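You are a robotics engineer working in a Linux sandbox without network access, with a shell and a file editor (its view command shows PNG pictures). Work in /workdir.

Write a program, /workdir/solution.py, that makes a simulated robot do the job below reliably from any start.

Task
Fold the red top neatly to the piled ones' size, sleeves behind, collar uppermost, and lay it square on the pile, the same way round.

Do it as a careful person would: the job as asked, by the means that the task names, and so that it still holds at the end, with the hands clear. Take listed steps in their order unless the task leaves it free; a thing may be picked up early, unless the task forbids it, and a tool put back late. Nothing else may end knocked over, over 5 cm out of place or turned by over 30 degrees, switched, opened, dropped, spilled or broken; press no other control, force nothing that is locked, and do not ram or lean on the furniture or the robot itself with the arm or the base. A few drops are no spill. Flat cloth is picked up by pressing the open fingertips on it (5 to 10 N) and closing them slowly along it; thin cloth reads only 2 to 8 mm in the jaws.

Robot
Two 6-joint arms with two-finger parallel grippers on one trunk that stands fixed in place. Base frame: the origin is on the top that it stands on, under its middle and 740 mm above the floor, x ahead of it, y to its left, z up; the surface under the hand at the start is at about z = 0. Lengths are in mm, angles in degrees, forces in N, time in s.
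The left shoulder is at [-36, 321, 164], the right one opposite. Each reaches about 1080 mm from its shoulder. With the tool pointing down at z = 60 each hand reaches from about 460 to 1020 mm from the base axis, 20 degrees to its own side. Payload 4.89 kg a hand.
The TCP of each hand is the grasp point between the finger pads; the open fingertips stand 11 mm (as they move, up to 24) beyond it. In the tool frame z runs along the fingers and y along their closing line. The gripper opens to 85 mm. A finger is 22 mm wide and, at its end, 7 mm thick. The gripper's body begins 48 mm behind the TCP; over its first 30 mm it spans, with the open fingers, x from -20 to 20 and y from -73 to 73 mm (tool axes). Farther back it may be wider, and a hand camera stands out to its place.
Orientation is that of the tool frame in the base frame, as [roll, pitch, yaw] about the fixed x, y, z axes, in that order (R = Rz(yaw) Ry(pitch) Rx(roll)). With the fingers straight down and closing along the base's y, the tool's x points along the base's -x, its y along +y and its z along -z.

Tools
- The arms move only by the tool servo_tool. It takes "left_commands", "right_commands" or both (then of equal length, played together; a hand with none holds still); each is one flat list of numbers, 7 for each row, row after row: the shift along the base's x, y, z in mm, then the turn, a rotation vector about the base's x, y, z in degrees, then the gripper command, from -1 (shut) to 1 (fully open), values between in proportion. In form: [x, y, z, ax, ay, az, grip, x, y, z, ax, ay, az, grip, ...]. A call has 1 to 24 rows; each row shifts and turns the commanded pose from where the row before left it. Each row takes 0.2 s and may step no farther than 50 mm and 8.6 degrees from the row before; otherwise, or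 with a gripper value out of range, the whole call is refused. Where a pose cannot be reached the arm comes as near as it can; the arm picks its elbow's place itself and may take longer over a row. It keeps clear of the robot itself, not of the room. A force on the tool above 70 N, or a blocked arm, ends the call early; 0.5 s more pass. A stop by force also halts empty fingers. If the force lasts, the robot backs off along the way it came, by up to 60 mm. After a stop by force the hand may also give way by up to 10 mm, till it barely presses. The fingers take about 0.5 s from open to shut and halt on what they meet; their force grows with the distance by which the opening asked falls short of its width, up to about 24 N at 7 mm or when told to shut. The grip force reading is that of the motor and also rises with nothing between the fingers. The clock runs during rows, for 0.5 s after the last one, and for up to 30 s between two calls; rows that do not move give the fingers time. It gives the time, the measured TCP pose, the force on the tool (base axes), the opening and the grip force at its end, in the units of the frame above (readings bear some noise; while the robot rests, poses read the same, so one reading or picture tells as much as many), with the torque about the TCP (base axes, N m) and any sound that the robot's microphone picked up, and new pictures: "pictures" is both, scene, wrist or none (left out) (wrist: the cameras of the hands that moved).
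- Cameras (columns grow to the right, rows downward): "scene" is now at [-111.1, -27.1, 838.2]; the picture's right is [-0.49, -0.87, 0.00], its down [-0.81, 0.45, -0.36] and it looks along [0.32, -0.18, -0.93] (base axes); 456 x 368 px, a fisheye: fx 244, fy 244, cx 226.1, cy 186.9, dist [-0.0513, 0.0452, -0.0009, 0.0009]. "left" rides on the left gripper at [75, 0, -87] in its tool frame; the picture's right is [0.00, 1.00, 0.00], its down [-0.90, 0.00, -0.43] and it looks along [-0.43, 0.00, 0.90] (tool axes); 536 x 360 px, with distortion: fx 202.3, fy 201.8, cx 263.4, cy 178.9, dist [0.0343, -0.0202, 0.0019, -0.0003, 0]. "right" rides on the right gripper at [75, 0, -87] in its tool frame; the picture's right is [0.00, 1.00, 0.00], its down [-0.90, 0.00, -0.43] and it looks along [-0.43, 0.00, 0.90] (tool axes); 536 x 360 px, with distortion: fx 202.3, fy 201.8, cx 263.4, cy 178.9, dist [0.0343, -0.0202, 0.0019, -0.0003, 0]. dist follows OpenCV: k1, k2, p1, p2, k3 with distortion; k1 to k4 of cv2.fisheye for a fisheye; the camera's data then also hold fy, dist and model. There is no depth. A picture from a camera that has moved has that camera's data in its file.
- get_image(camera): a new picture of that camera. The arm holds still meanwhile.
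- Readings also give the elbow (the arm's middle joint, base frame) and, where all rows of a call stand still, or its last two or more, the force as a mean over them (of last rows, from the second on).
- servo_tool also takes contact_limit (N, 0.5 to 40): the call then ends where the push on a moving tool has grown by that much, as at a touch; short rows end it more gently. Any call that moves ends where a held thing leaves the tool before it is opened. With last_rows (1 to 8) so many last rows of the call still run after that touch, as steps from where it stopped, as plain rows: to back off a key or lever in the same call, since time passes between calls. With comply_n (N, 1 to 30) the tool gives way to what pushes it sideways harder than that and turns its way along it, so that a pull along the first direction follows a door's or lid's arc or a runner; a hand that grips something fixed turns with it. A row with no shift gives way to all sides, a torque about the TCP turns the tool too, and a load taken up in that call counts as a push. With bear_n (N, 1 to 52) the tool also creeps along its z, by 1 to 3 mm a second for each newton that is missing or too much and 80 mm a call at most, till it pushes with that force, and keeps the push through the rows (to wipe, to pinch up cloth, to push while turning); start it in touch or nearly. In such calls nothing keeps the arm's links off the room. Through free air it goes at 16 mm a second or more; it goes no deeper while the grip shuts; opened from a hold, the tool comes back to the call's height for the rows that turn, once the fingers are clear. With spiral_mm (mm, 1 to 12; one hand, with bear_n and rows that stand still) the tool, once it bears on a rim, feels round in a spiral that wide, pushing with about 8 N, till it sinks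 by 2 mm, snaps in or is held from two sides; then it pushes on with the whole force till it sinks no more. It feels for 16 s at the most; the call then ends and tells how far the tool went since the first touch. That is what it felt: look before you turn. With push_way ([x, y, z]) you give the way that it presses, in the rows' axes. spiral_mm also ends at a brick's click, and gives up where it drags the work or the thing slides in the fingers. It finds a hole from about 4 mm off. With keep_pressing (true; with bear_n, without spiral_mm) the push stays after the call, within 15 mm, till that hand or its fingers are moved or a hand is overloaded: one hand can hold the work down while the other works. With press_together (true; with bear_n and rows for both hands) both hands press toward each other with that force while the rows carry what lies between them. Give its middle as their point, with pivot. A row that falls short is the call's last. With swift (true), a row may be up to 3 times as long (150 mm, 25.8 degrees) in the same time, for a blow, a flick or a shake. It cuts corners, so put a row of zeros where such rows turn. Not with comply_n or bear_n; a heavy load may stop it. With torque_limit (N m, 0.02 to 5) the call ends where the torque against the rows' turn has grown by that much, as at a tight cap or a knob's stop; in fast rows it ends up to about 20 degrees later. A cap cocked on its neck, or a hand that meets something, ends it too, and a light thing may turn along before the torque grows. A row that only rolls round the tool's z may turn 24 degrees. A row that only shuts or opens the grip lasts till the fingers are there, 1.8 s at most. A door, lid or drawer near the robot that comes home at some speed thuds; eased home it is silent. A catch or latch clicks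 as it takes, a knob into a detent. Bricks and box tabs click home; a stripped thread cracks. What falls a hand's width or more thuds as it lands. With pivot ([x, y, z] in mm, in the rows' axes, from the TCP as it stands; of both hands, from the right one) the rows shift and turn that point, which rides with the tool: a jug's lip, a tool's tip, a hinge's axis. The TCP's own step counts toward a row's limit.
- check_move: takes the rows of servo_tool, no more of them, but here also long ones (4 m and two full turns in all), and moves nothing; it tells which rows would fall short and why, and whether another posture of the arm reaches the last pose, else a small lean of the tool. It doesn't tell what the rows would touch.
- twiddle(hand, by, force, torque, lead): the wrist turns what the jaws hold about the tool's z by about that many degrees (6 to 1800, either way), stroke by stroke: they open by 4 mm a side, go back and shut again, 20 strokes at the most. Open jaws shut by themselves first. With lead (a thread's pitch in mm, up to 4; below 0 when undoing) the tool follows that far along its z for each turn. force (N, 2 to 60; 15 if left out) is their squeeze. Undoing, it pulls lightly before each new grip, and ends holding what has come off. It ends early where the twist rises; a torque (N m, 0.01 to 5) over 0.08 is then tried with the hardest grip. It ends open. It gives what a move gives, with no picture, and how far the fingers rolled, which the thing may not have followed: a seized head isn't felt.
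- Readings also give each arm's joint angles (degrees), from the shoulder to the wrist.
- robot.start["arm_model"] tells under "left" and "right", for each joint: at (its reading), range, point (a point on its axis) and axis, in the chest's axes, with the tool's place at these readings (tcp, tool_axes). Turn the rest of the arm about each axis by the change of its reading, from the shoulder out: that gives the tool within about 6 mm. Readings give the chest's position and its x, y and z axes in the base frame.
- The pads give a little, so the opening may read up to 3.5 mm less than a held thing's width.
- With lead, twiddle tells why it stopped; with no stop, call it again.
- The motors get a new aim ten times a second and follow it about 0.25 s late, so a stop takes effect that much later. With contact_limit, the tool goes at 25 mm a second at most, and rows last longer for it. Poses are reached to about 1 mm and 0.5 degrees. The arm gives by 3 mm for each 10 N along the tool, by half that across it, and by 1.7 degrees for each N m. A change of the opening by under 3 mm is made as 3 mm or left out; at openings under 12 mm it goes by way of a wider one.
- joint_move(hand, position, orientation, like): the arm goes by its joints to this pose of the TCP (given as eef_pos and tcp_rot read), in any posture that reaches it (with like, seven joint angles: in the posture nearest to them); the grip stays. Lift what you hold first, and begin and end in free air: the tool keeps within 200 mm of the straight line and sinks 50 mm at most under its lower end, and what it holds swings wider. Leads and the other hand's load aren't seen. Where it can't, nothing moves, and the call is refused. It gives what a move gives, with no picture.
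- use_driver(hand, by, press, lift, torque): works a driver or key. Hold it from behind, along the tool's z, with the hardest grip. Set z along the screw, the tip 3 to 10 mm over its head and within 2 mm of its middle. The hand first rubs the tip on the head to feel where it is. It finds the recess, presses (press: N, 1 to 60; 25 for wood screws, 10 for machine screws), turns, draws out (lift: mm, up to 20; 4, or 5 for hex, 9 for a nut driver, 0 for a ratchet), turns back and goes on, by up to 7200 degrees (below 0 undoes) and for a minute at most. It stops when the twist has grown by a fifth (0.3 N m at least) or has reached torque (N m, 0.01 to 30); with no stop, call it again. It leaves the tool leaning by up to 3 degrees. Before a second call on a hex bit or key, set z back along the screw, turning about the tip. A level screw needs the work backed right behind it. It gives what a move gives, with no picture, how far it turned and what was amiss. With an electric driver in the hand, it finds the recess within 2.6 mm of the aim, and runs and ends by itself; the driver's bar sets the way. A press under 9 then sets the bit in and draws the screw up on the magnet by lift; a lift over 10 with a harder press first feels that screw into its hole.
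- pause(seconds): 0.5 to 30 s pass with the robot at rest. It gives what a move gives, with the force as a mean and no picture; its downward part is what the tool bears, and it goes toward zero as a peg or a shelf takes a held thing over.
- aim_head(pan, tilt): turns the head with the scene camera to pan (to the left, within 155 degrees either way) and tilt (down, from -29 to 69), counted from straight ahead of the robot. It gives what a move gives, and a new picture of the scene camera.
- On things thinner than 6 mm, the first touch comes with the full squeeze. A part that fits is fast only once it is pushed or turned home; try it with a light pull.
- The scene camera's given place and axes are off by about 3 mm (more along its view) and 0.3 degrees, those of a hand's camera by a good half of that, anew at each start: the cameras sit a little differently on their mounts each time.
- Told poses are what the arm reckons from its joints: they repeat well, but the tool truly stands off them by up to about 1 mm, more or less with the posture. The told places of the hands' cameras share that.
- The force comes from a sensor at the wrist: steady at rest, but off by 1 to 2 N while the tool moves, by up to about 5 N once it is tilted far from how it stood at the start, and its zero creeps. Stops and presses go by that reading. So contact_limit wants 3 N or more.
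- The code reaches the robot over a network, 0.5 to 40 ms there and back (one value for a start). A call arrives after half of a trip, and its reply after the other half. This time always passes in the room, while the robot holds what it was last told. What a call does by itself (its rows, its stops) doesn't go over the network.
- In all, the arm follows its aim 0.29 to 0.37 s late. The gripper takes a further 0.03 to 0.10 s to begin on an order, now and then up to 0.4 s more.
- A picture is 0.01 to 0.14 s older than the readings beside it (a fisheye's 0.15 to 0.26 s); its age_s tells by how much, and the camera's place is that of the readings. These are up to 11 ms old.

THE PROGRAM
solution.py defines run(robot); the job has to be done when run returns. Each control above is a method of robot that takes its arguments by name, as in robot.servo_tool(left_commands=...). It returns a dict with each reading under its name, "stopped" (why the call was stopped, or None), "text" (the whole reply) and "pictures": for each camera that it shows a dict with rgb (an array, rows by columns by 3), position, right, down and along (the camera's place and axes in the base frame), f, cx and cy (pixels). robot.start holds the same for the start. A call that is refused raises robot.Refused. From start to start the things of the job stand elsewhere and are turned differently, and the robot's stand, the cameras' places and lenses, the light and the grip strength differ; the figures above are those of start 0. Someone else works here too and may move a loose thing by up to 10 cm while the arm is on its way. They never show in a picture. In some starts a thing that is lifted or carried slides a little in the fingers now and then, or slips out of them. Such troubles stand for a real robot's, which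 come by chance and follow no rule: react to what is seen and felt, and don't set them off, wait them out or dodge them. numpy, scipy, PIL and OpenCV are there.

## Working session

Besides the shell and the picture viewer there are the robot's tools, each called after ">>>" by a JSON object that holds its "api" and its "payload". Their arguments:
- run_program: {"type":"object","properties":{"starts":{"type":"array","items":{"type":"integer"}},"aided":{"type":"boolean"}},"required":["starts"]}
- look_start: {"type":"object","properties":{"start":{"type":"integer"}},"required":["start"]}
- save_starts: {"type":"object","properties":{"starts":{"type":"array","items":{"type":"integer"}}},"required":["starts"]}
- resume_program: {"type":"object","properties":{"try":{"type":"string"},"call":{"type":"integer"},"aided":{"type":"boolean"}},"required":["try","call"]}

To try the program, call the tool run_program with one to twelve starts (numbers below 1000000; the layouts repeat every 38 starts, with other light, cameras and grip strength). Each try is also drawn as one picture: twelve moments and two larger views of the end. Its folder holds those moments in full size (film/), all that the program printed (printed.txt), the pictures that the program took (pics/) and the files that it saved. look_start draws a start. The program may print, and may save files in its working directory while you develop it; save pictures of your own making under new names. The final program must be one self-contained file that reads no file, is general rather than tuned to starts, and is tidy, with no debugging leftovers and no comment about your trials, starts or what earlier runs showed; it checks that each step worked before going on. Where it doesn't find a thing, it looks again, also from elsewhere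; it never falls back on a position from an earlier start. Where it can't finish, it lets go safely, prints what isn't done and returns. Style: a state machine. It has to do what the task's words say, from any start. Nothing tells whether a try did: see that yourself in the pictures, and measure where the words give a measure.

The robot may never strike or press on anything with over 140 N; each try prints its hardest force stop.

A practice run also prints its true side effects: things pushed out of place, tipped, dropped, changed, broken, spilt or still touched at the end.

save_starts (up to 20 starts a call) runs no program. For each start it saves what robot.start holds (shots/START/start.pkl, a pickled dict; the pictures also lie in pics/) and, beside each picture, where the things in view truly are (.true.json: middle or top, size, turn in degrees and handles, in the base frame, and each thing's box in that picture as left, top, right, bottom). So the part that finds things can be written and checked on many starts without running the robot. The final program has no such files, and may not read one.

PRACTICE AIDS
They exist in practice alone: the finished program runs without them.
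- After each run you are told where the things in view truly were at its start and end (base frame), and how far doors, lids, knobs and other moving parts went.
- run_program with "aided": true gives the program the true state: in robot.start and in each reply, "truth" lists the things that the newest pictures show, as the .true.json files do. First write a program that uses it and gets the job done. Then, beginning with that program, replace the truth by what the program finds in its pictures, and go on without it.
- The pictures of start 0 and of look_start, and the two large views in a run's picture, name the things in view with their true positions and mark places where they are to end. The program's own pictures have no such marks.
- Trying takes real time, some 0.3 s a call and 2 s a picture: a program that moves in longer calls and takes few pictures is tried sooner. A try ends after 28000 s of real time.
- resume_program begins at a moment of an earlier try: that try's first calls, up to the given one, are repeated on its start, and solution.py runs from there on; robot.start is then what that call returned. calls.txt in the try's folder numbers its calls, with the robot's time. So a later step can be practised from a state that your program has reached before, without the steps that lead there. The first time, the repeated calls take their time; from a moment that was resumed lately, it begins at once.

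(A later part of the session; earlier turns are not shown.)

```bash
cd /workdir; wc -l src/*.py dev/*.py; cat src/a_base.py
```

```text
   451 src/a_base.py
   279 src/b_arms.py
   317 src/c_see.py
   500 src/d_job.py
   106 src/z_dev.py
     5 dev/build.py
    30 dev/cal.py
    16 dev/col.py
    46 dev/e1.py
    67 dev/e2.py
    30 dev/e3.py
     9 dev/e4.py
    12 dev/e5.py
    22 dev/e6.py
    18 dev/e7.py
    12 dev/ed.py
   198 dev/exp.py
    19 dev/fit.py
    19 dev/fit2.py
    25 dev/fit3.py
    20 dev/fit4.py
    23 dev/geo.py
    24 dev/kin.py
     9 dev/l.py
    10 dev/lg.py
   110 dev/lib0.py
    13 dev/mo.py
    24 dev/mock.py
    46 dev/mock_more.py
    19 dev/mont.py
    19 dev/off.py
    13 dev/p1.py
    29 dev/pl.py
    19 dev/rooms.py
    17 dev/st.py
    11 dev/stand.py
    11 dev/t1.py
    20 dev/t2.py
    18 dev/t3.py
     8 dev/t4.py
    13 dev/t5.py
    10 dev/t6.py
    23 dev/t7.py
     2 dev/t7b.py
    12 dev/tops.py
    16 dev/tv.py
  2720 total
"""Fold the red top and lay it on the pile.

The top is shaken out by hanging it from its cuffs and then from its hem, and laid
face down. Its sides and sleeves are folded in, its upper half is folded over the
lower, and it is carried to the pile by the fold. Lengths are in mm and angles in
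degrees, in the base frame.
"""
import contextlib
import functools
import itertools
from dataclasses import dataclass, field, replace

import cv2
import numpy as np
from scipy import ndimage
from scipy.spatial.transform import Rotation

# The top, lying flat.
BODY_LENGTH, HEM_WIDTH, CHEST_WIDTH = 415.0, 283.0, 330.0

LEFT, RIGHT = 'left', 'right'
HANDS = (LEFT, RIGHT)
SIDE = {LEFT: 1, RIGHT: -1}
OTHER = {LEFT: RIGHT, RIGHT: LEFT}


class Setback(Exception):
    """A step did not work."""


class NoRoom(Setback):
    """A move was not begun because the arms have no room for it."""


class Miss(Setback):
    """A pinch caught no cloth."""


class Slip(Setback):
    """A hand lost the cloth."""


# ---------------------------------------------------------------- plane geometry

def toward(angle):
    return np.array([np.cos(np.radians(angle)), np.sin(np.radians(angle))])


def heading(vector):
    return float(np.degrees(np.arctan2(vector[1], vector[0])))


def wrap(angle, near=0.0, period=360.0):
    return (angle - near + period / 2) % period - period / 2 + near


def length(vector):
    return np.linalg.norm(vector, axis=-1)


def at(xy, z):
    return np.array([xy[0], xy[1], z], float)


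@dataclass
class Frame:
    """Axes on the table: `along` the heading and `across` it, to the left."""
    origin: np.ndarray
    heading: float

    @property
    def axes(self):
        return np.array([toward(self.heading), toward(self.heading + 90)])

    def place(self, along, across=0.0):
        return self.origin + np.stack(np.broadcast_arrays(along, across), -1) @ self.axes

    def local(self, xy):
        return (np.asarray(xy)[..., :2] - self.origin) @ self.axes.T

    def moved(self, along=0.0, across=0.0, turn=0.0):
        return Frame(self.place(along, across), self.heading + turn)


# ---------------------------------------------------------------- model of the robot

ARM_BASE = np.array([60.0, 420.0, 164.0])
SHOULDER_SWEEP, FREE_PAN = 218.0, 150.0
UPPER_ARM, FOREARM, WRIST_LINK, TOOL_LENGTH = 425.0, 392.0, 100.0, 242.0
RADIUS = dict(fingers=32, body=56, flange=52, camera=32, wrist=60, knuckle=60, forearm=55,
              elbow=75, upper=78, shoulder=88, base=92, pole=28, foot=45)
ARM_RADIUS = dict(RADIUS, fingers=29, body=53, camera=27, knuckle=63, upper=94, shoulder=100)  # arm to arm
TRUNK = dict(pole=((0, 0, 100), (-160, 0, 800)), foot=((-45, 0, 60), (45, 0, 60)))
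HAND_PARTS = ('fingers', 'body', 'flange', 'camera', 'wrist', 'knuckle')
SELF_PAIRS = (list(itertools.product(HAND_PARTS, ('upper', 'shoulder', 'base')))
              + list(itertools.product(('fingers', 'body', 'camera'), ('forearm',)))
              + list(itertools.product(HAND_PARTS + ('forearm', 'elbow', 'upper'), ('pole',)))
              + list(itertools.product(HAND_PARTS, ('foot',))))
ARM_PAIRS = (list(itertools.product(HAND_PARTS + ('forearm', 'elbow'), repeat=2))
             + list(itertools.product(HAND_PARTS + ('forearm',), ('upper', 'shoulder', 'base')))
             + list(itertools.product(('upper', 'shoulder'), HAND_PARTS + ('forearm',))))


def finger_reach(width):
    """How far the fingertips stand beyond the TCP at this opening."""
    return np.sqrt(57.5 ** 2 - (width / 2 - 5) ** 2) - 33.2


def tool_turn(yaw, leans):
    """Fingers down and closing across `yaw`, the wrist then tipped toward each lean."""
    leans = np.atleast_2d(leans)
    tip = Rotation.from_rotvec(np.c_[-leans[:, 1], leans[:, 0], 0 * leans[:, 0]], degrees=True)
    return tip.as_matrix() @ Rotation.from_euler('yz', [180, yaw], degrees=True).as_matrix()


def tcp_for(point, turns, width, standoff=0.0):
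    """The TCP that puts the lowest corner of the fingertips at the height of `point`."""
    tcp = point - turns[..., 2] * (finger_reach(width) + standoff)
    tcp[..., 2] += 11 * abs(turns[..., 2, 0]) + (width / 2 + 3) * abs(turns[..., 2, 1])
    return tcp


def dot(a, b):
    return a[0] * b[0] + a[1] * b[1] + a[2] * b[2]


def link_distance(one, two):
    u, v, w = one[1] - one[0], two[1] - two[0], one[0] - two[0]
    uu, uv, vv, uw, vw = dot(u, u), dot(u, v), dot(v, v), dot(u, w), dot(v, w)
    s = np.clip((uv * vw - vv * uw) / (uu * vv - uv * uv + 1), 0, 1)
    t = np.clip((uv * s + vw) / vv, 0, 1)
    s = np.clip((uv * t - uw) / uu, 0, 1)
    gap = w + s * u - t * v
    return np.sqrt(dot(gap, gap))


def posture(hand, tcps, turns):
    """Joint angles, room left in the joints (mm) and link segments for many tool poses."""
    mirror = np.array([[1], [SIDE[hand]], [1]], np.float32)
    tcp, x, z = (v.T.astype(np.float32) * mirror for v in (tcps, turns[:, :, 0], turns[:, :, 2]))
    base, up = ARM_BASE.astype(np.float32)[:, None], np.float32([[0], [0], [1]])
    wrist = tcp - TOOL_LENGTH * z
    radius = np.hypot(*(wrist - base)[:2])
    pan = -np.arctan2(wrist[1] - base[1], wrist[0] - base[0]) - np.arcsin(np.minimum(134 / radius, 1))
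    ahead = np.array([np.cos(pan), -np.sin(pan), 0 * pan])
    outward = np.array([np.sin(pan), np.cos(pan), 0 * pan])
    link = np.cross(z, outward, axis=0)
    sine = np.sqrt(dot(link, link))
    link = link / (sine + 1e-6)
    knuckle = wrist - WRIST_LINK * link
    far, high = dot(knuckle - base, ahead), knuckle[2] - base[2]
    span = np.hypot(far, high)
    bend = np.arccos(np.clip((span ** 2 - UPPER_ARM ** 2 - FOREARM ** 2) / (2 * UPPER_ARM * FOREARM), -1, 1))
    lift = np.arctan2(far, high) - np.arctan2(FOREARM * np.sin(bend), UPPER_ARM + FOREARM * np.cos(bend))
    elbow = base + UPPER_ARM * (np.sin(lift) * ahead + np.cos(lift) * up)
    joints = np.degrees([pan, lift, bend, np.arctan2(link[2], dot(link, ahead)) + lift + bend,
                         np.arctan2(sine, dot(z, outward)),
                         np.arctan2(dot(np.cross(link, x, axis=0), z), -dot(link, x))])
    joints[3] = wrap(joints[3], 103)
    room = np.min([radius - 160, UPPER_ARM + FOREARM - 5 - span, 3 * (160 - joints[2]),
                   3 * (joints[1] + 90), 3 * (165 - abs(joints[3] - 103)),
                   3 * (78 - abs(joints[4] - 90)), 3 * (174 - abs(joints[5]))], 0)
    camera, shoulder, hub = tcp + 75 * x, base - 138 * outward, base + 0 * tcp
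    links = dict(fingers=(tcp + 15 * z, tcp - 50 * z), body=(tcp - 60 * z, tcp - 130 * z),
                 flange=(tcp - 170 * z, wrist), camera=(camera - 87 * z, camera - 95 * z),
                 wrist=(wrist, knuckle), knuckle=(knuckle, knuckle + 127 * outward),
                 forearm=(knuckle + 127 * outward, elbow - 7 * outward),
                 elbow=(elbow - 138 * outward, elbow - 7 * outward),
                 upper=(shoulder, elbow - 138 * outward), shoulder=(hub, shoulder),
                 base=(hub, hub * (1 - up)))
    return joints, room, {name: np.array(ends) * mirror for name, ends in links.items()}


def clearance(one, two, pairs, radius=RADIUS, enough=40.0):
    """The least gap between the given pairs of links; gaps wider than `enough` are not told apart."""
    boxes = [{name: (ends.min((0, 2)), ends.max((0, 2))) for name, ends in links.items()} for links in (one, two)]
    gap = np.full(one['wrist'].shape[-1], enough)
    for a, b in pairs:
        apart = np.maximum(boxes[0][a][0] - boxes[1][b][1], boxes[1][b][0] - boxes[0][a][1])
        if length(np.maximum(apart, 0)) < radius[a] + radius[b] + enough:
            gap = np.minimum(gap, link_distance(one[a], two[b]) - radius[a] - radius[b])
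    return gap


# ---------------------------------------------------------------- the room

@dataclass
class Edge:
    """An edge of the table; `normal` points off it."""
    normal: np.ndarray
    offset: float
    walled: bool = False

    def inside(self, xy):
        return self.offset - np.asarray(xy) @ self.normal


@dataclass
class Pile:
    """The top of the pile; the frame's heading runs from the fold to the collar."""
    frame: Frame
    length: float
    width: float
    height: float

    def distance(self, xy):
        beyond = abs(self.frame.local(xy)) - [self.length / 2, self.width / 2]
        return length(np.maximum(beyond, 0)) + np.minimum(beyond.max(-1), 0)


@dataclass
class Room:
    edges: list = field(default_factory=list)
    pile: Pile = None
    pan_limit: dict = field(default_factory=lambda: dict.fromkeys(HANDS, FREE_PAN))

    def on_table(self, xy):
        return np.min([edge.inside(xy) for edge in self.edges], 0)

    def off_robot(self, xy):
        xy = np.asarray(xy)
        foot = np.hypot(xy[..., 0] - np.clip(xy[..., 0], -45, 45), xy[..., 1]) - RADIUS['foot']
        return np.minimum(foot, np.hypot(xy[..., 0] - ARM_BASE[0], abs(xy[..., 1]) - ARM_BASE[1]) - 85)

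    def free(self, xy):
        """Distance from a place on the table to whatever bounds the work space."""
        return np.min([self.on_table(xy), self.off_robot(xy), self.pile.distance(xy), 400 - abs(xy[..., 1])], 0)

    def gap(self, hand, joints, links, fingertips=()):
        gaps = [4 * (self.pan_limit[hand] - joints[0])]
        if self.pile is not None:
            gaps += [2 * np.maximum(self.pile.distance(tip) - 14, tip[:, 2] - self.pile.height + 5) for tip in fingertips]
        for name, radius in (('body', 28), ('flange', 48), ('camera', 26), ('wrist', 58), ('knuckle', 58)):
            for end in links[name]:
                gap = end[2] - radius
                if self.pile is not None:
                    beside = np.maximum(self.pile.distance(end[:2].T), 0)
                    gap = np.minimum(gap, np.hypot(beside, np.maximum(end[2] - self.pile.height, 0)) - radius)
                gaps.append(gap)
        for edge in self.edges:
            if edge.walled:
                gaps += [edge.inside(links[name][1][:2].T) + 25 - RADIUS[name]
                         for name in HAND_PARTS + ('elbow', 'upper')]
        return np.min(gaps, 0)


# ---------------------------------------------------------------- motion planning

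LEVEL, FREE, ANY = 'level', 'free', 'any'
LEAN_GRID = np.array([(7.5 * i + 3.75 * (j % 2), 6.5 * j) for i in range(-12, 13) for j in range(-13, 14)])
LEAN_GRID = LEAN_GRID[length(LEAN_GRID) < 84]


@dataclass
class Way:
    """A waypoint of the fingertips. The planner picks the wrist's lean: with the closing
    line LEVEL, moderately FREE, or ANY, and near the `liked` one; a vector fixes it. With a
    standoff the fingers point at the place from that far away. No rows: a point passed on the way.
    In a pinch the hand moves by `slide` as it shuts."""
    point: np.ndarray
    yaw: float
    lean: object = FREE
    width: float = 0.0
    speed: float = 48.0
    rows: int = 1
    standoff: float = 0.0
    liked: object = None
    slide: object = (0.0, 0.0)

    def pose(self):
        turn = tool_turn(self.yaw, self.lean)[0]
        return tcp_for(self.point, turn, self.width, self.standoff), turn

    def raised(self, height, **changes):
        return replace(self, point=self.point + [0, 0, height], **changes)

    def leans(self):
        if not isinstance(self.lean, str):
            return np.atleast_2d(self.lean).astype(float)
        if self.lean == LEVEL:
            return np.arange(-60, 66, 5)[:, None] * toward(self.yaw)
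        return LEAN_GRID if self.lean == ANY else LEAN_GRID[length(LEAN_GRID) < 62]


def refine(tracks, spacing=90.0, turn=30.0):
    """Add waypoints, in step for both hands, so that none lies far from the one before."""
    fine = {hand: [ways[0]] for hand, ways in tracks.items()}
    for i in range(1, len(next(iter(tracks.values())))):
        legs = {hand: ways[i - 1:i + 1] for hand, ways in tracks.items()}
        parts = int(np.ceil(max(max(length(b.point - a.point) / spacing, abs(b.yaw - a.yaw) / turn, 1)
                                for a, b in legs.values())))
        for hand, (a, b) in legs.items():
            lean = ANY if any(isinstance(w.lean, str) and w.lean == ANY for w in (a, b)) else FREE
            fine[hand] += [Way(a.point + (b.point - a.point) * f, a.yaw + (b.yaw - a.yaw) * f, lean,
                               b.width, b.speed, 0)
                           for f in np.arange(1, parts) / parts] + [b]
    return fine


def tightness(gap):
    return (np.maximum(22 - gap, 0) / 8) ** 2 + 30 * np.maximum(4 - gap, 0) ** 0.5


class Track:
    """All the leans that one hand may take along its waypoints, and what each costs."""

    def __init__(self, room, hand, ways):
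        self.hand, self.ways = hand, ways
        leans = [way.leans() for way in ways]
        turns = [tool_turn(way.yaw, lean) for way, lean in zip(ways, leans)]
        tcps = np.concatenate([tcp_for(way.point, turn, way.width, way.standoff)
                               for way, turn in zip(ways, turns)])
        stage = np.repeat(np.arange(len(ways)), [len(lean) for lean in leans])
        strain = np.concatenate([length(lean) / 40 if way.liked is None else length(lean - way.liked) / 14
                                 for way, lean in zip(ways, leans)])
        leans, turns = np.concatenate(leans), np.concatenate(turns)
        joints, slack, links = posture(hand, tcps, turns)
        trunk = {name: np.float32(ends)[:, :, None] for name, ends in TRUNK.items()}
        widths = np.array([way.width for way in ways], float)[stage, None]
        fingertips = [tcps + finger_reach(widths) * turns[..., 2] + sign * (widths / 2 + 4) * turns[..., 1]
                      for sign in (1, -1)]
        room_gap = room.gap(hand, joints, links, fingertips)
        gap = np.min([slack, room_gap, clearance(links, {**links, **trunk}, SELF_PAIRS)], 0)
        best = np.array([gap[stage == i].max() for i in range(len(ways))])
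        keep = gap >= np.minimum(best[stage] - 20, 0)
        self.stage, self.leans, self.gap, self.joints = stage[keep], leans[keep], gap[keep], joints.T[keep]
        self.links, self.room_gap = {name: ends[..., keep] for name, ends in links.items()}, room_gap[keep]
        self.cost = strain[keep] ** 2 + 2 * turns[keep, 2, 1] ** 2 + tightness(self.gap)
        self.groups = [np.flatnonzero(self.stage == i) for i in range(len(ways))]

    def steps(self):
        return [self.step_cost(a, b) for a, b in zip(self.groups, self.groups[1:])]

    def step_cost(self, a, b):
        tip = ((self.leans[a, None] - self.leans[b]) ** 2).sum(-1)
        jump = abs(self.joints[a, None, 3::2] - self.joints[b, 3::2]).max(-1)
        return tip / 200 + np.maximum(jump - 60, 0) ** 2 / 20

    def solve(self, rival=None):
        """The cheapest choice of leans, given the other arm's links at each waypoint."""
        cost, gap = self.cost, self.gap
        if rival is not None:
            stage = np.minimum(self.stage, rival['wrist'].shape[-1] - 1)
            apart = clearance(self.links, {name: ends[..., stage] for name, ends in rival.items()}, ARM_PAIRS, ARM_RADIUS)
            cost, gap = cost + tightness(apart), np.minimum(gap, apart)
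        total, back = cost[self.groups[0]], []
        for step, group in zip(self.steps, self.groups[1:]):
            through = total[:, None] + step
            back.append(through.argmin(0))
            total = through.min(0) + cost[group]
        choice = [total.argmin()]
        for pointers in reversed(back):
            choice.append(pointers[choice[-1]])
        picks = np.array([group[i] for group, i in zip(self.groups, reversed(choice))])
        wraps = len(picks) > 1 and abs(np.diff(self.joints[picks], axis=0)).max() > 120
        ahead = picks if isinstance(self.ways[0].lean, str) or len(picks) == 1 else picks[1:]
        return Plan({self.hand: [replace(way, lean=self.leans[i]) for way, i in zip(self.ways, picks)]},
                    total.min(), -99.0 if wraps else gap[ahead].min(), self.room_gap[ahead].min(),
                    {name: ends[..., picks] for name, ends in self.links.items()})


@dataclass
class Plan:
    """Waypoints with their leans chosen; the least gap to anything, and to the room alone."""
    ways: dict
    cost: float
    gap: float
    room_gap: float
    links: dict = None

    @property
    def sound(self):
        return self.gap > -4

    def part(self, first, last):
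        return replace(self, ways={hand: ways[first:last] for hand, ways in self.ways.items()})


def plan_together(left, right):
    """Let two tracks give way to each other in turn."""
    best = None
    for first, second in ((left, right), (right, left)):
        two = second.solve(first.solve().links)
        one = first.solve(two.links)
        two = second.solve(one.links)
        plan = Plan({**one.ways, **two.ways}, one.cost + two.cost, min(one.gap, two.gap),
                    min(one.room_gap, two.room_gap))
        if best is None or plan.cost < best.cost:
            best = plan
        if best.gap > 10:
            break
    return best


def flipped(ways, turn):
    return [replace(way, yaw=way.yaw + turn) for way in ways]


def plan_tracks(room, tracks, rival=None, flips=(0,)):
    """Plan the tracks of one or both hands; `flips` are the turns of the grip to try."""
    options = {hand: [Track(room, hand, flipped(ways, turn)) for turn in flips] for hand, ways in tracks.items()}
    if len(options) == 1:
        return min((track.solve(rival) for track in next(iter(options.values()))), key=lambda plan: plan.cost)
    alone = {track: track.solve().cost for hand in HANDS for track in options[hand]}
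    best = None
    for pair in sorted(itertools.product(options[LEFT], options[RIGHT]), key=lambda p: alone[p[0]] + alone[p[1]]):
        if best is None or alone[pair[0]] + alone[pair[1]] < 0.8 * best.cost:
            plan = plan_together(*pair)
            best = plan if best is None or plan.cost < best.cost else best
    return best


class Places:
    """Chooses where on the table a step is done."""

    GRID = np.mgrid[40:860:20, -440:480:20].reshape(2, -1).T.astype(float)

    def __init__(self, room):
        self.room = room
        cells = np.mgrid[0:881:40, -480:481:40]
        leans = np.array([size * toward(way) for size in (15, 35, 55) for way in range(0, 360, 45)])
        self.effort = {}
        for hand in HANDS:
            track = Track(room, hand, [Way(at(xy, 0), -90 * SIDE[hand], leans) for xy in cells.reshape(2, -1).T])
            self.effort[hand] = np.reshape([track.cost[group].min() for group in track.groups], cells.shape[1:])

    def reach(self, hand, xy):
        """Roughly how hard it is for a hand to work at places on the table."""
        return ndimage.map_coordinates(np.minimum(self.effort[hand], 200), ((xy + [0, 480]) / 40).T, order=1, cval=200)

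    def choose(self, needs, headings, poses, bias=None, tries=5):
        """The best frame and its cost. `needs` lists (along, across, room wanted, weight);
        `poses(frame)` lists the key poses of the hands there."""
        needs, found = np.array(needs, float), []
        for angle in headings:
            origin = Frame(np.zeros(2), angle)
            free = self.room.free(self.GRID[:, None] + origin.place(needs[:, 0], needs[:, 1]))
            cramp = (needs[:, 3] * (np.maximum(needs[:, 2] - free, 0) / 10) ** 2).max(1)
            cramp = cramp + (0 if bias is None else bias(self.GRID, angle))
            rough = cramp + sum(self.reach(hand, self.GRID + way.point[:2]) / (1 + way.point[2] / 100)
                                for pose in poses(origin) for hand, way in pose.items())
            for _ in range(2):
                i = rough.argmin()
                found.append((rough[i], cramp[i], Frame(self.GRID[i], angle)))
                rough = np.where(length(self.GRID - self.GRID[i]) < 35, np.inf, rough)
        rated = [(cramp + sum(plan_tracks(self.room, {hand: [way] for hand, way in pose.items()}, flips=(0, 180)).cost
                              for pose in poses(frame)), frame)
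                 for _, cramp, frame in sorted(found, key=lambda option: option[0])[:tries]]
        cost, frame = min(rated, key=lambda option: option[0])
        return frame, cost
```

```bash
cd /workdir; cat src/b_arms.py
```

```text
# ---------------------------------------------------------------- moving the hands

OPEN, FAST = 85.0, 120.0
TRAVEL_HEIGHT = 115.0
HOLDS = 0.6  # a wider opening of shut fingers means that they hold cloth


def way_of(tcp, turn, width):
    """The waypoint that stands for a tool pose."""
    back = -turn[:, 2]
    lean = np.degrees(np.arccos(np.clip(back[2], -1, 1))) * toward(heading(back))
    upright = tool_turn(0, lean)[0].T @ turn
    return Way(tcp - tcp_for(np.zeros(3), turn, width), -heading(upright[:, 0]), lean, width)


def blend(ways, times, time):
    """The tool pose and opening at a moment of a planned path."""
    point, yaw, lean, width = (np.array([np.interp(time, times, column) for column in np.atleast_2d(values.T)])
                               for values in (np.array([getattr(way, name) for way in ways], float)
                                              for name in ('point', 'yaw', 'lean', 'width')))
    return (*Way(point, yaw[0], lean, width[0]).pose(), width[0])


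def step_between(one, two):
    return np.r_[two[0] - one[0], Rotation.from_matrix(two[1] @ one[1].T).as_rotvec(degrees=True)]


def rows_needed(step, speed):
    return max(length(step[:3]) / speed, length(step[3:]) / (8.4 * max(1, speed / 48)))


def sample(paths):
    """Rows of servo_tool along the planned paths of one or both hands."""
    lead = next(iter(paths.values()))
    poses = {hand: [way.pose() for way in ways] for hand, ways in paths.items()}
    times = np.cumsum([0] + [max(rows_needed(step_between(*p[i - 1:i + 1]), lead[i].speed) + 1e-6
                                 for p in poses.values()) for i in range(1, len(lead))])
    stops = [0] + [i for i in range(1, len(lead)) if lead[i].rows or i == len(lead) - 1]
    rows = {hand: [] for hand in paths}
    for start, end in zip(stops, stops[1:]):
        for count in itertools.count(max(lead[end].rows, int(np.ceil(times[end] - times[start] - 0.15)), 1)):
            part = {}
            for hand, ways in paths.items():
                marks = [blend(ways, times, t) for t in np.linspace(times[start], times[end], count + 1)]
                part[hand] = [np.r_[step_between(a, b), b[2] / 42.5 - 1] for a, b in zip(marks, marks[1:])]
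            if all(rows_needed(row[:6], 146) <= 1 for new in part.values() for row in new):
                break
        for hand in paths:
            rows[hand] += part[hand]
    return rows


class Arms:
    """Plans and plays moves, and keeps the commanded poses and the newest readings."""

    def __init__(self, robot, room):
        self.robot, self.room = robot, room
        self.reading, self.pictures = robot.start, {}
        self.here, self.holding = {}, set()
        for hand in HANDS:
            self.settle(hand, min(self.opening(hand), OPEN))

    def opening(self, hand):
        return self.reading[hand + '_width']

    def force(self, hand):
        return np.array(self.reading[hand + '_wrist_force'], float)

    def measured(self, hand):
        return (np.array(self.reading[hand + '_eef_pos'], float),
                Rotation.from_euler('xyz', self.reading[hand + '_tcp_rot'], degrees=True).as_matrix())

    def settle(self, hand, width):
        """Go on from where the hand really is."""
        way = way_of(*self.measured(hand), width)
        self.here[hand] = replace(way, yaw=wrap(way.yaw, self.here.get(hand, way).yaw))

    def links(self, hand):
        tcp, turn = self.here[hand].pose()
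        return posture(hand, tcp[None], turn[None])[2]

    def rival(self, hands):
        return self.links(OTHER[next(iter(hands))]) if len(hands) == 1 else None

    def plan(self, tracks, flips=(0,)):
        return plan_tracks(self.room, refine(tracks), self.rival(tracks), flips)

    def plan_on(self, tracks):
        """Plan from where the hands are."""
        return self.plan({hand: [self.here[hand], *ways] for hand, ways in tracks.items()})

    def play(self, paths, pictures=None):
        """Move through waypoints with fixed leans. Tells why the move was stopped, if it was."""
        rows = sample({hand: [self.here[hand], *ways] for hand, ways in paths.items()})
        count = len(next(iter(rows.values())))
        for first in range(0, count, 24):
            call = {hand + '_commands': np.ravel(part[first:first + 24]).tolist() for hand, part in rows.items()}
            if any(rows_needed(row[:6], 48) > 1.01 for part in rows.values() for row in part[first:first + 24]):
                call['swift'] = True
            if pictures and first + 24 >= count:
                call['pictures'] = pictures
            try:
                self.reading = self.robot.servo_tool(**call)
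            except self.robot.Refused as refusal:
                for hand in paths:
                    self.settle(hand, self.here[hand].width)
                return str(refusal)
            self.pictures = self.reading.get('pictures') or {}
            if self.reading['stopped']:
                break
        stopped = self.reading['stopped']
        for hand, ways in paths.items():
            self.here[hand] = replace(ways[-1], rows=1, liked=None)
            astray = length(self.measured(hand)[0] - ways[-1].pose()[0])
            if self.reading['stopped'] or astray > 15:
                note('ASTRAY', hand, round(astray), ways[-1].point, ways[-1].lean)  #D
                self.settle(hand, ways[-1].width)
                stopped = stopped or 'the arm fell short'
        if any(self.opening(hand) < HOLDS for hand in self.holding):
            self.holding = {hand for hand in self.holding if self.opening(hand) >= HOLDS}
            raise Slip('the cloth slipped out of the fingers')
        return stopped

    def run(self, paths, pictures=None):
        stopped = self.play(paths, pictures)
        if stopped:
            raise Setback(f'a move was stopped: {stopped}')

    def follow(self, plan, pictures=None):
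        explain(self, plan)  #D
        if plan.gap < -14:
            raise NoRoom('there is no room for a move')
        self.run({hand: ways[1:] for hand, ways in plan.ways.items()}, pictures)

    def carry(self, tracks, pictures=None):
        self.follow(self.plan_on(tracks), pictures)

    def routes(self, hand, goal, detour):
        """Ways to a goal through free air: up, across and down, turning either way round."""
        start = self.here[hand]
        rise, arrive = (way.raised(max(TRAVEL_HEIGHT - way.point[2], 0), lean=ANY, width=goal.width,
                                   speed=FAST, rows=0, liked=None) for way in (start, goal))
        arrive = arrive if arrive.point[2] > goal.point[2] else replace(arrive, lean=goal.lean)
        rise = rise if rise.point[2] > start.point[2] else replace(rise, lean=start.lean, width=start.width)
        near = wrap(goal.yaw, start.yaw)
        for yaw in (near, near - np.copysign(360, near - start.yaw)):
            middle = (rise.point + arrive.point) / 2 if detour is None else detour * [1, SIDE[hand], 1]
            yield [replace(rise, width=start.width),
                   Way(middle, (start.yaw + yaw) / 2, ANY, goal.width, FAST, 0),
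                   replace(arrive, yaw=yaw), replace(goal, yaw=yaw, speed=FAST if goal.point[2] > 80 else 50, rows=1)]

    def route(self, goals):
        best = None
        for detour in (None, np.array([480.0, 260.0, 330.0])):
            tracks = {}
            for hand, goal in goals.items():
                options = []
                for ways in self.routes(hand, goal, detour):
                    plan = plan_tracks(self.room, refine({hand: [self.here[hand], *ways]}))
                    options.append((plan.cost, ways))
                    if plan.gap > 0:
                        break
                tracks[hand] = min(options, key=lambda option: option[0])[1]
            plan = self.plan_on(tracks)
            best = plan if best is None or plan.cost < best.cost else best
            if best.sound:
                break
        return best

    def travel_alone(self, hand, goal, pictures=None):
        """The robot keeps clear of itself, so a tight route is worth a try if it spares the room."""
        plan = self.route({hand: goal})
        explain(self, plan)  #D
        if plan.room_gap < -14 or plan.gap < -60 or self.play({hand: plan.ways[hand][1:]}, pictures):
            raise NoRoom(f'the {hand} hand finds no way')

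    def travel(self, goals, pictures=None):
        """Bring empty hands to their goals, one after the other if they would meet."""
        order = list(goals)
        if len(goals) > 1:
            plan = self.route(goals)
            if plan.gap > 4 and not self.play({hand: ways[1:] for hand, ways in plan.ways.items()}, pictures):
                return
            order.sort(key=lambda hand: self.route({hand: goals[hand]}).cost)
            with contextlib.suppress(NoRoom):
                self.travel_alone(order[0], goals[order[0]])
                del order[0]
        for hand in reversed(order):
            self.travel_alone(hand, goals[hand], pictures)

    def rest(self, hand):
        return Way(np.array([450.0, 470.0 * SIDE[hand], 330.0]), 0.0, (0.0, 0.0), self.here[hand].width)

    def resting_links(self, hand):
        tcp, turn = self.rest(hand).pose()
        return posture(hand, tcp[None], turn[None])[2]

    def park(self, hands=HANDS, pictures=None):
        goals = {hand: self.rest(hand) for hand in hands if length(self.here[hand].point - self.rest(hand).point) > 10}
        if goals:
            self.travel(goals, pictures)
        else:
            self.pictures = {}

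    def view(self, hand, point, distance, yaw, flips=(0, 180)):
        """A pose from which the hand's camera has a point in the middle of its free view."""
        goal = Way(point, yaw, FREE, OPEN, standoff=distance - 100)
        way = plan_tracks(self.room, {hand: [goal]}, self.links(OTHER[hand]), flips).ways[hand][0]
        return way_of(*way.pose(), OPEN)

    def pinch(self, grips):
        """Set the open fingertips on the cloth at the planned grips and shut them."""
        idle = {hand: self.rest(hand) for hand in HANDS if hand not in grips and hand not in self.holding}
        self.travel({**idle, **{hand: way.raised(24) for hand, way in grips.items()}})
        sliding = any(np.any(way.slide) for way in grips.values())
        stages = ((0, 1), (0, 1), (0.5, 1), (1, 0.5), (1, 0)) if sliding else ((0, 1), (0, 1), (0, 1), (0, 0))
        paths = {}
        for hand, way in grips.items():
            self.here[hand] = replace(self.here[hand], yaw=way.yaw)
            paths[hand] = [Way(way.point + moved * at(way.slide, 0), way.yaw, way.lean, share * way.width)
                           for moved, share in stages]
        self.run(paths)
        if min(self.opening(hand) for hand in grips) < HOLDS:
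            self.release(grips)
            raise Miss('a pinch caught no cloth')
        self.holding |= set(grips)

    def pinch_any(self, options, flips=(0, 180, 25, -25)):
        """Pinch at the best of (hand, grip, extra cost); tells which hand did."""
        rated = []
        for hand, grip, extra in options:
            column = [grip.raised(TRAVEL_HEIGHT, lean=FREE), grip.raised(45, lean=FREE), grip]
            rival = self.links(OTHER[hand]) if OTHER[hand] in self.holding else self.resting_links(OTHER[hand])
            plan = plan_tracks(self.room, {hand: column}, rival, flips)
            if plan.gap > -14:
                rated.append((plan.cost + extra, hand, plan.ways[hand][-1]))
        for _, hand, grip in sorted(rated, key=lambda option: option[0])[:3]:
            with contextlib.suppress(NoRoom):
                self.pinch({hand: grip})
                return hand
        raise NoRoom('the cloth lies out of reach')

    def pinch_for(self, options):
        """Pinch at the start of the best of several pairs of tracks, given with an extra cost; gives its plan."""
        rated = []
        for tracks, extra in options:
            plan = self.plan(tracks, (0, 180))
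            rated.append((plan.cost + extra, plan))
            if plan.gap > 4:
                break
        plan = min(rated, key=lambda option: option[0])[1]
        note('   plans', [(round(c), round(p.gap)) for c, p in rated])  #D
        if plan.gap < -14:
            explain(self, plan)  #D
            raise NoRoom('the cloth lies out of reach')
        self.pinch({hand: ways[0] for hand, ways in plan.ways.items()})
        return plan

    def release(self, hands, width=30.0, steps=((0, 30), (0, 80)), way=(0, 0)):
        """Open a little and draw the fingers out by steps of so far along `way` and so far up."""
        self.holding -= set(hands)
        tracks = {}
        for hand in hands:
            opened = replace(self.here[hand], width=width, speed=48, liked=np.array(self.here[hand].lean))
            tracks[hand] = [opened.raised(0.5), opened.raised(0.5)] + [
                replace(opened, point=opened.point + at(far * np.array(way), high), lean=ANY, rows=0, speed=25 + high / 2)
                for far, high in steps]
            tracks[hand][-1].liked = None
        self.run({hand: ways[1:] for hand, ways in self.plan_on(tracks).ways.items()})

    def look(self, camera):
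        if camera not in self.pictures:
            self.pictures = {**self.pictures, **self.robot.get_image(camera=camera)['pictures']}
        return self.pictures[camera]

    def aim_head(self, pan, tilt):
        self.pictures = self.robot.aim_head(pan=pan, tilt=tilt)['pictures']
```

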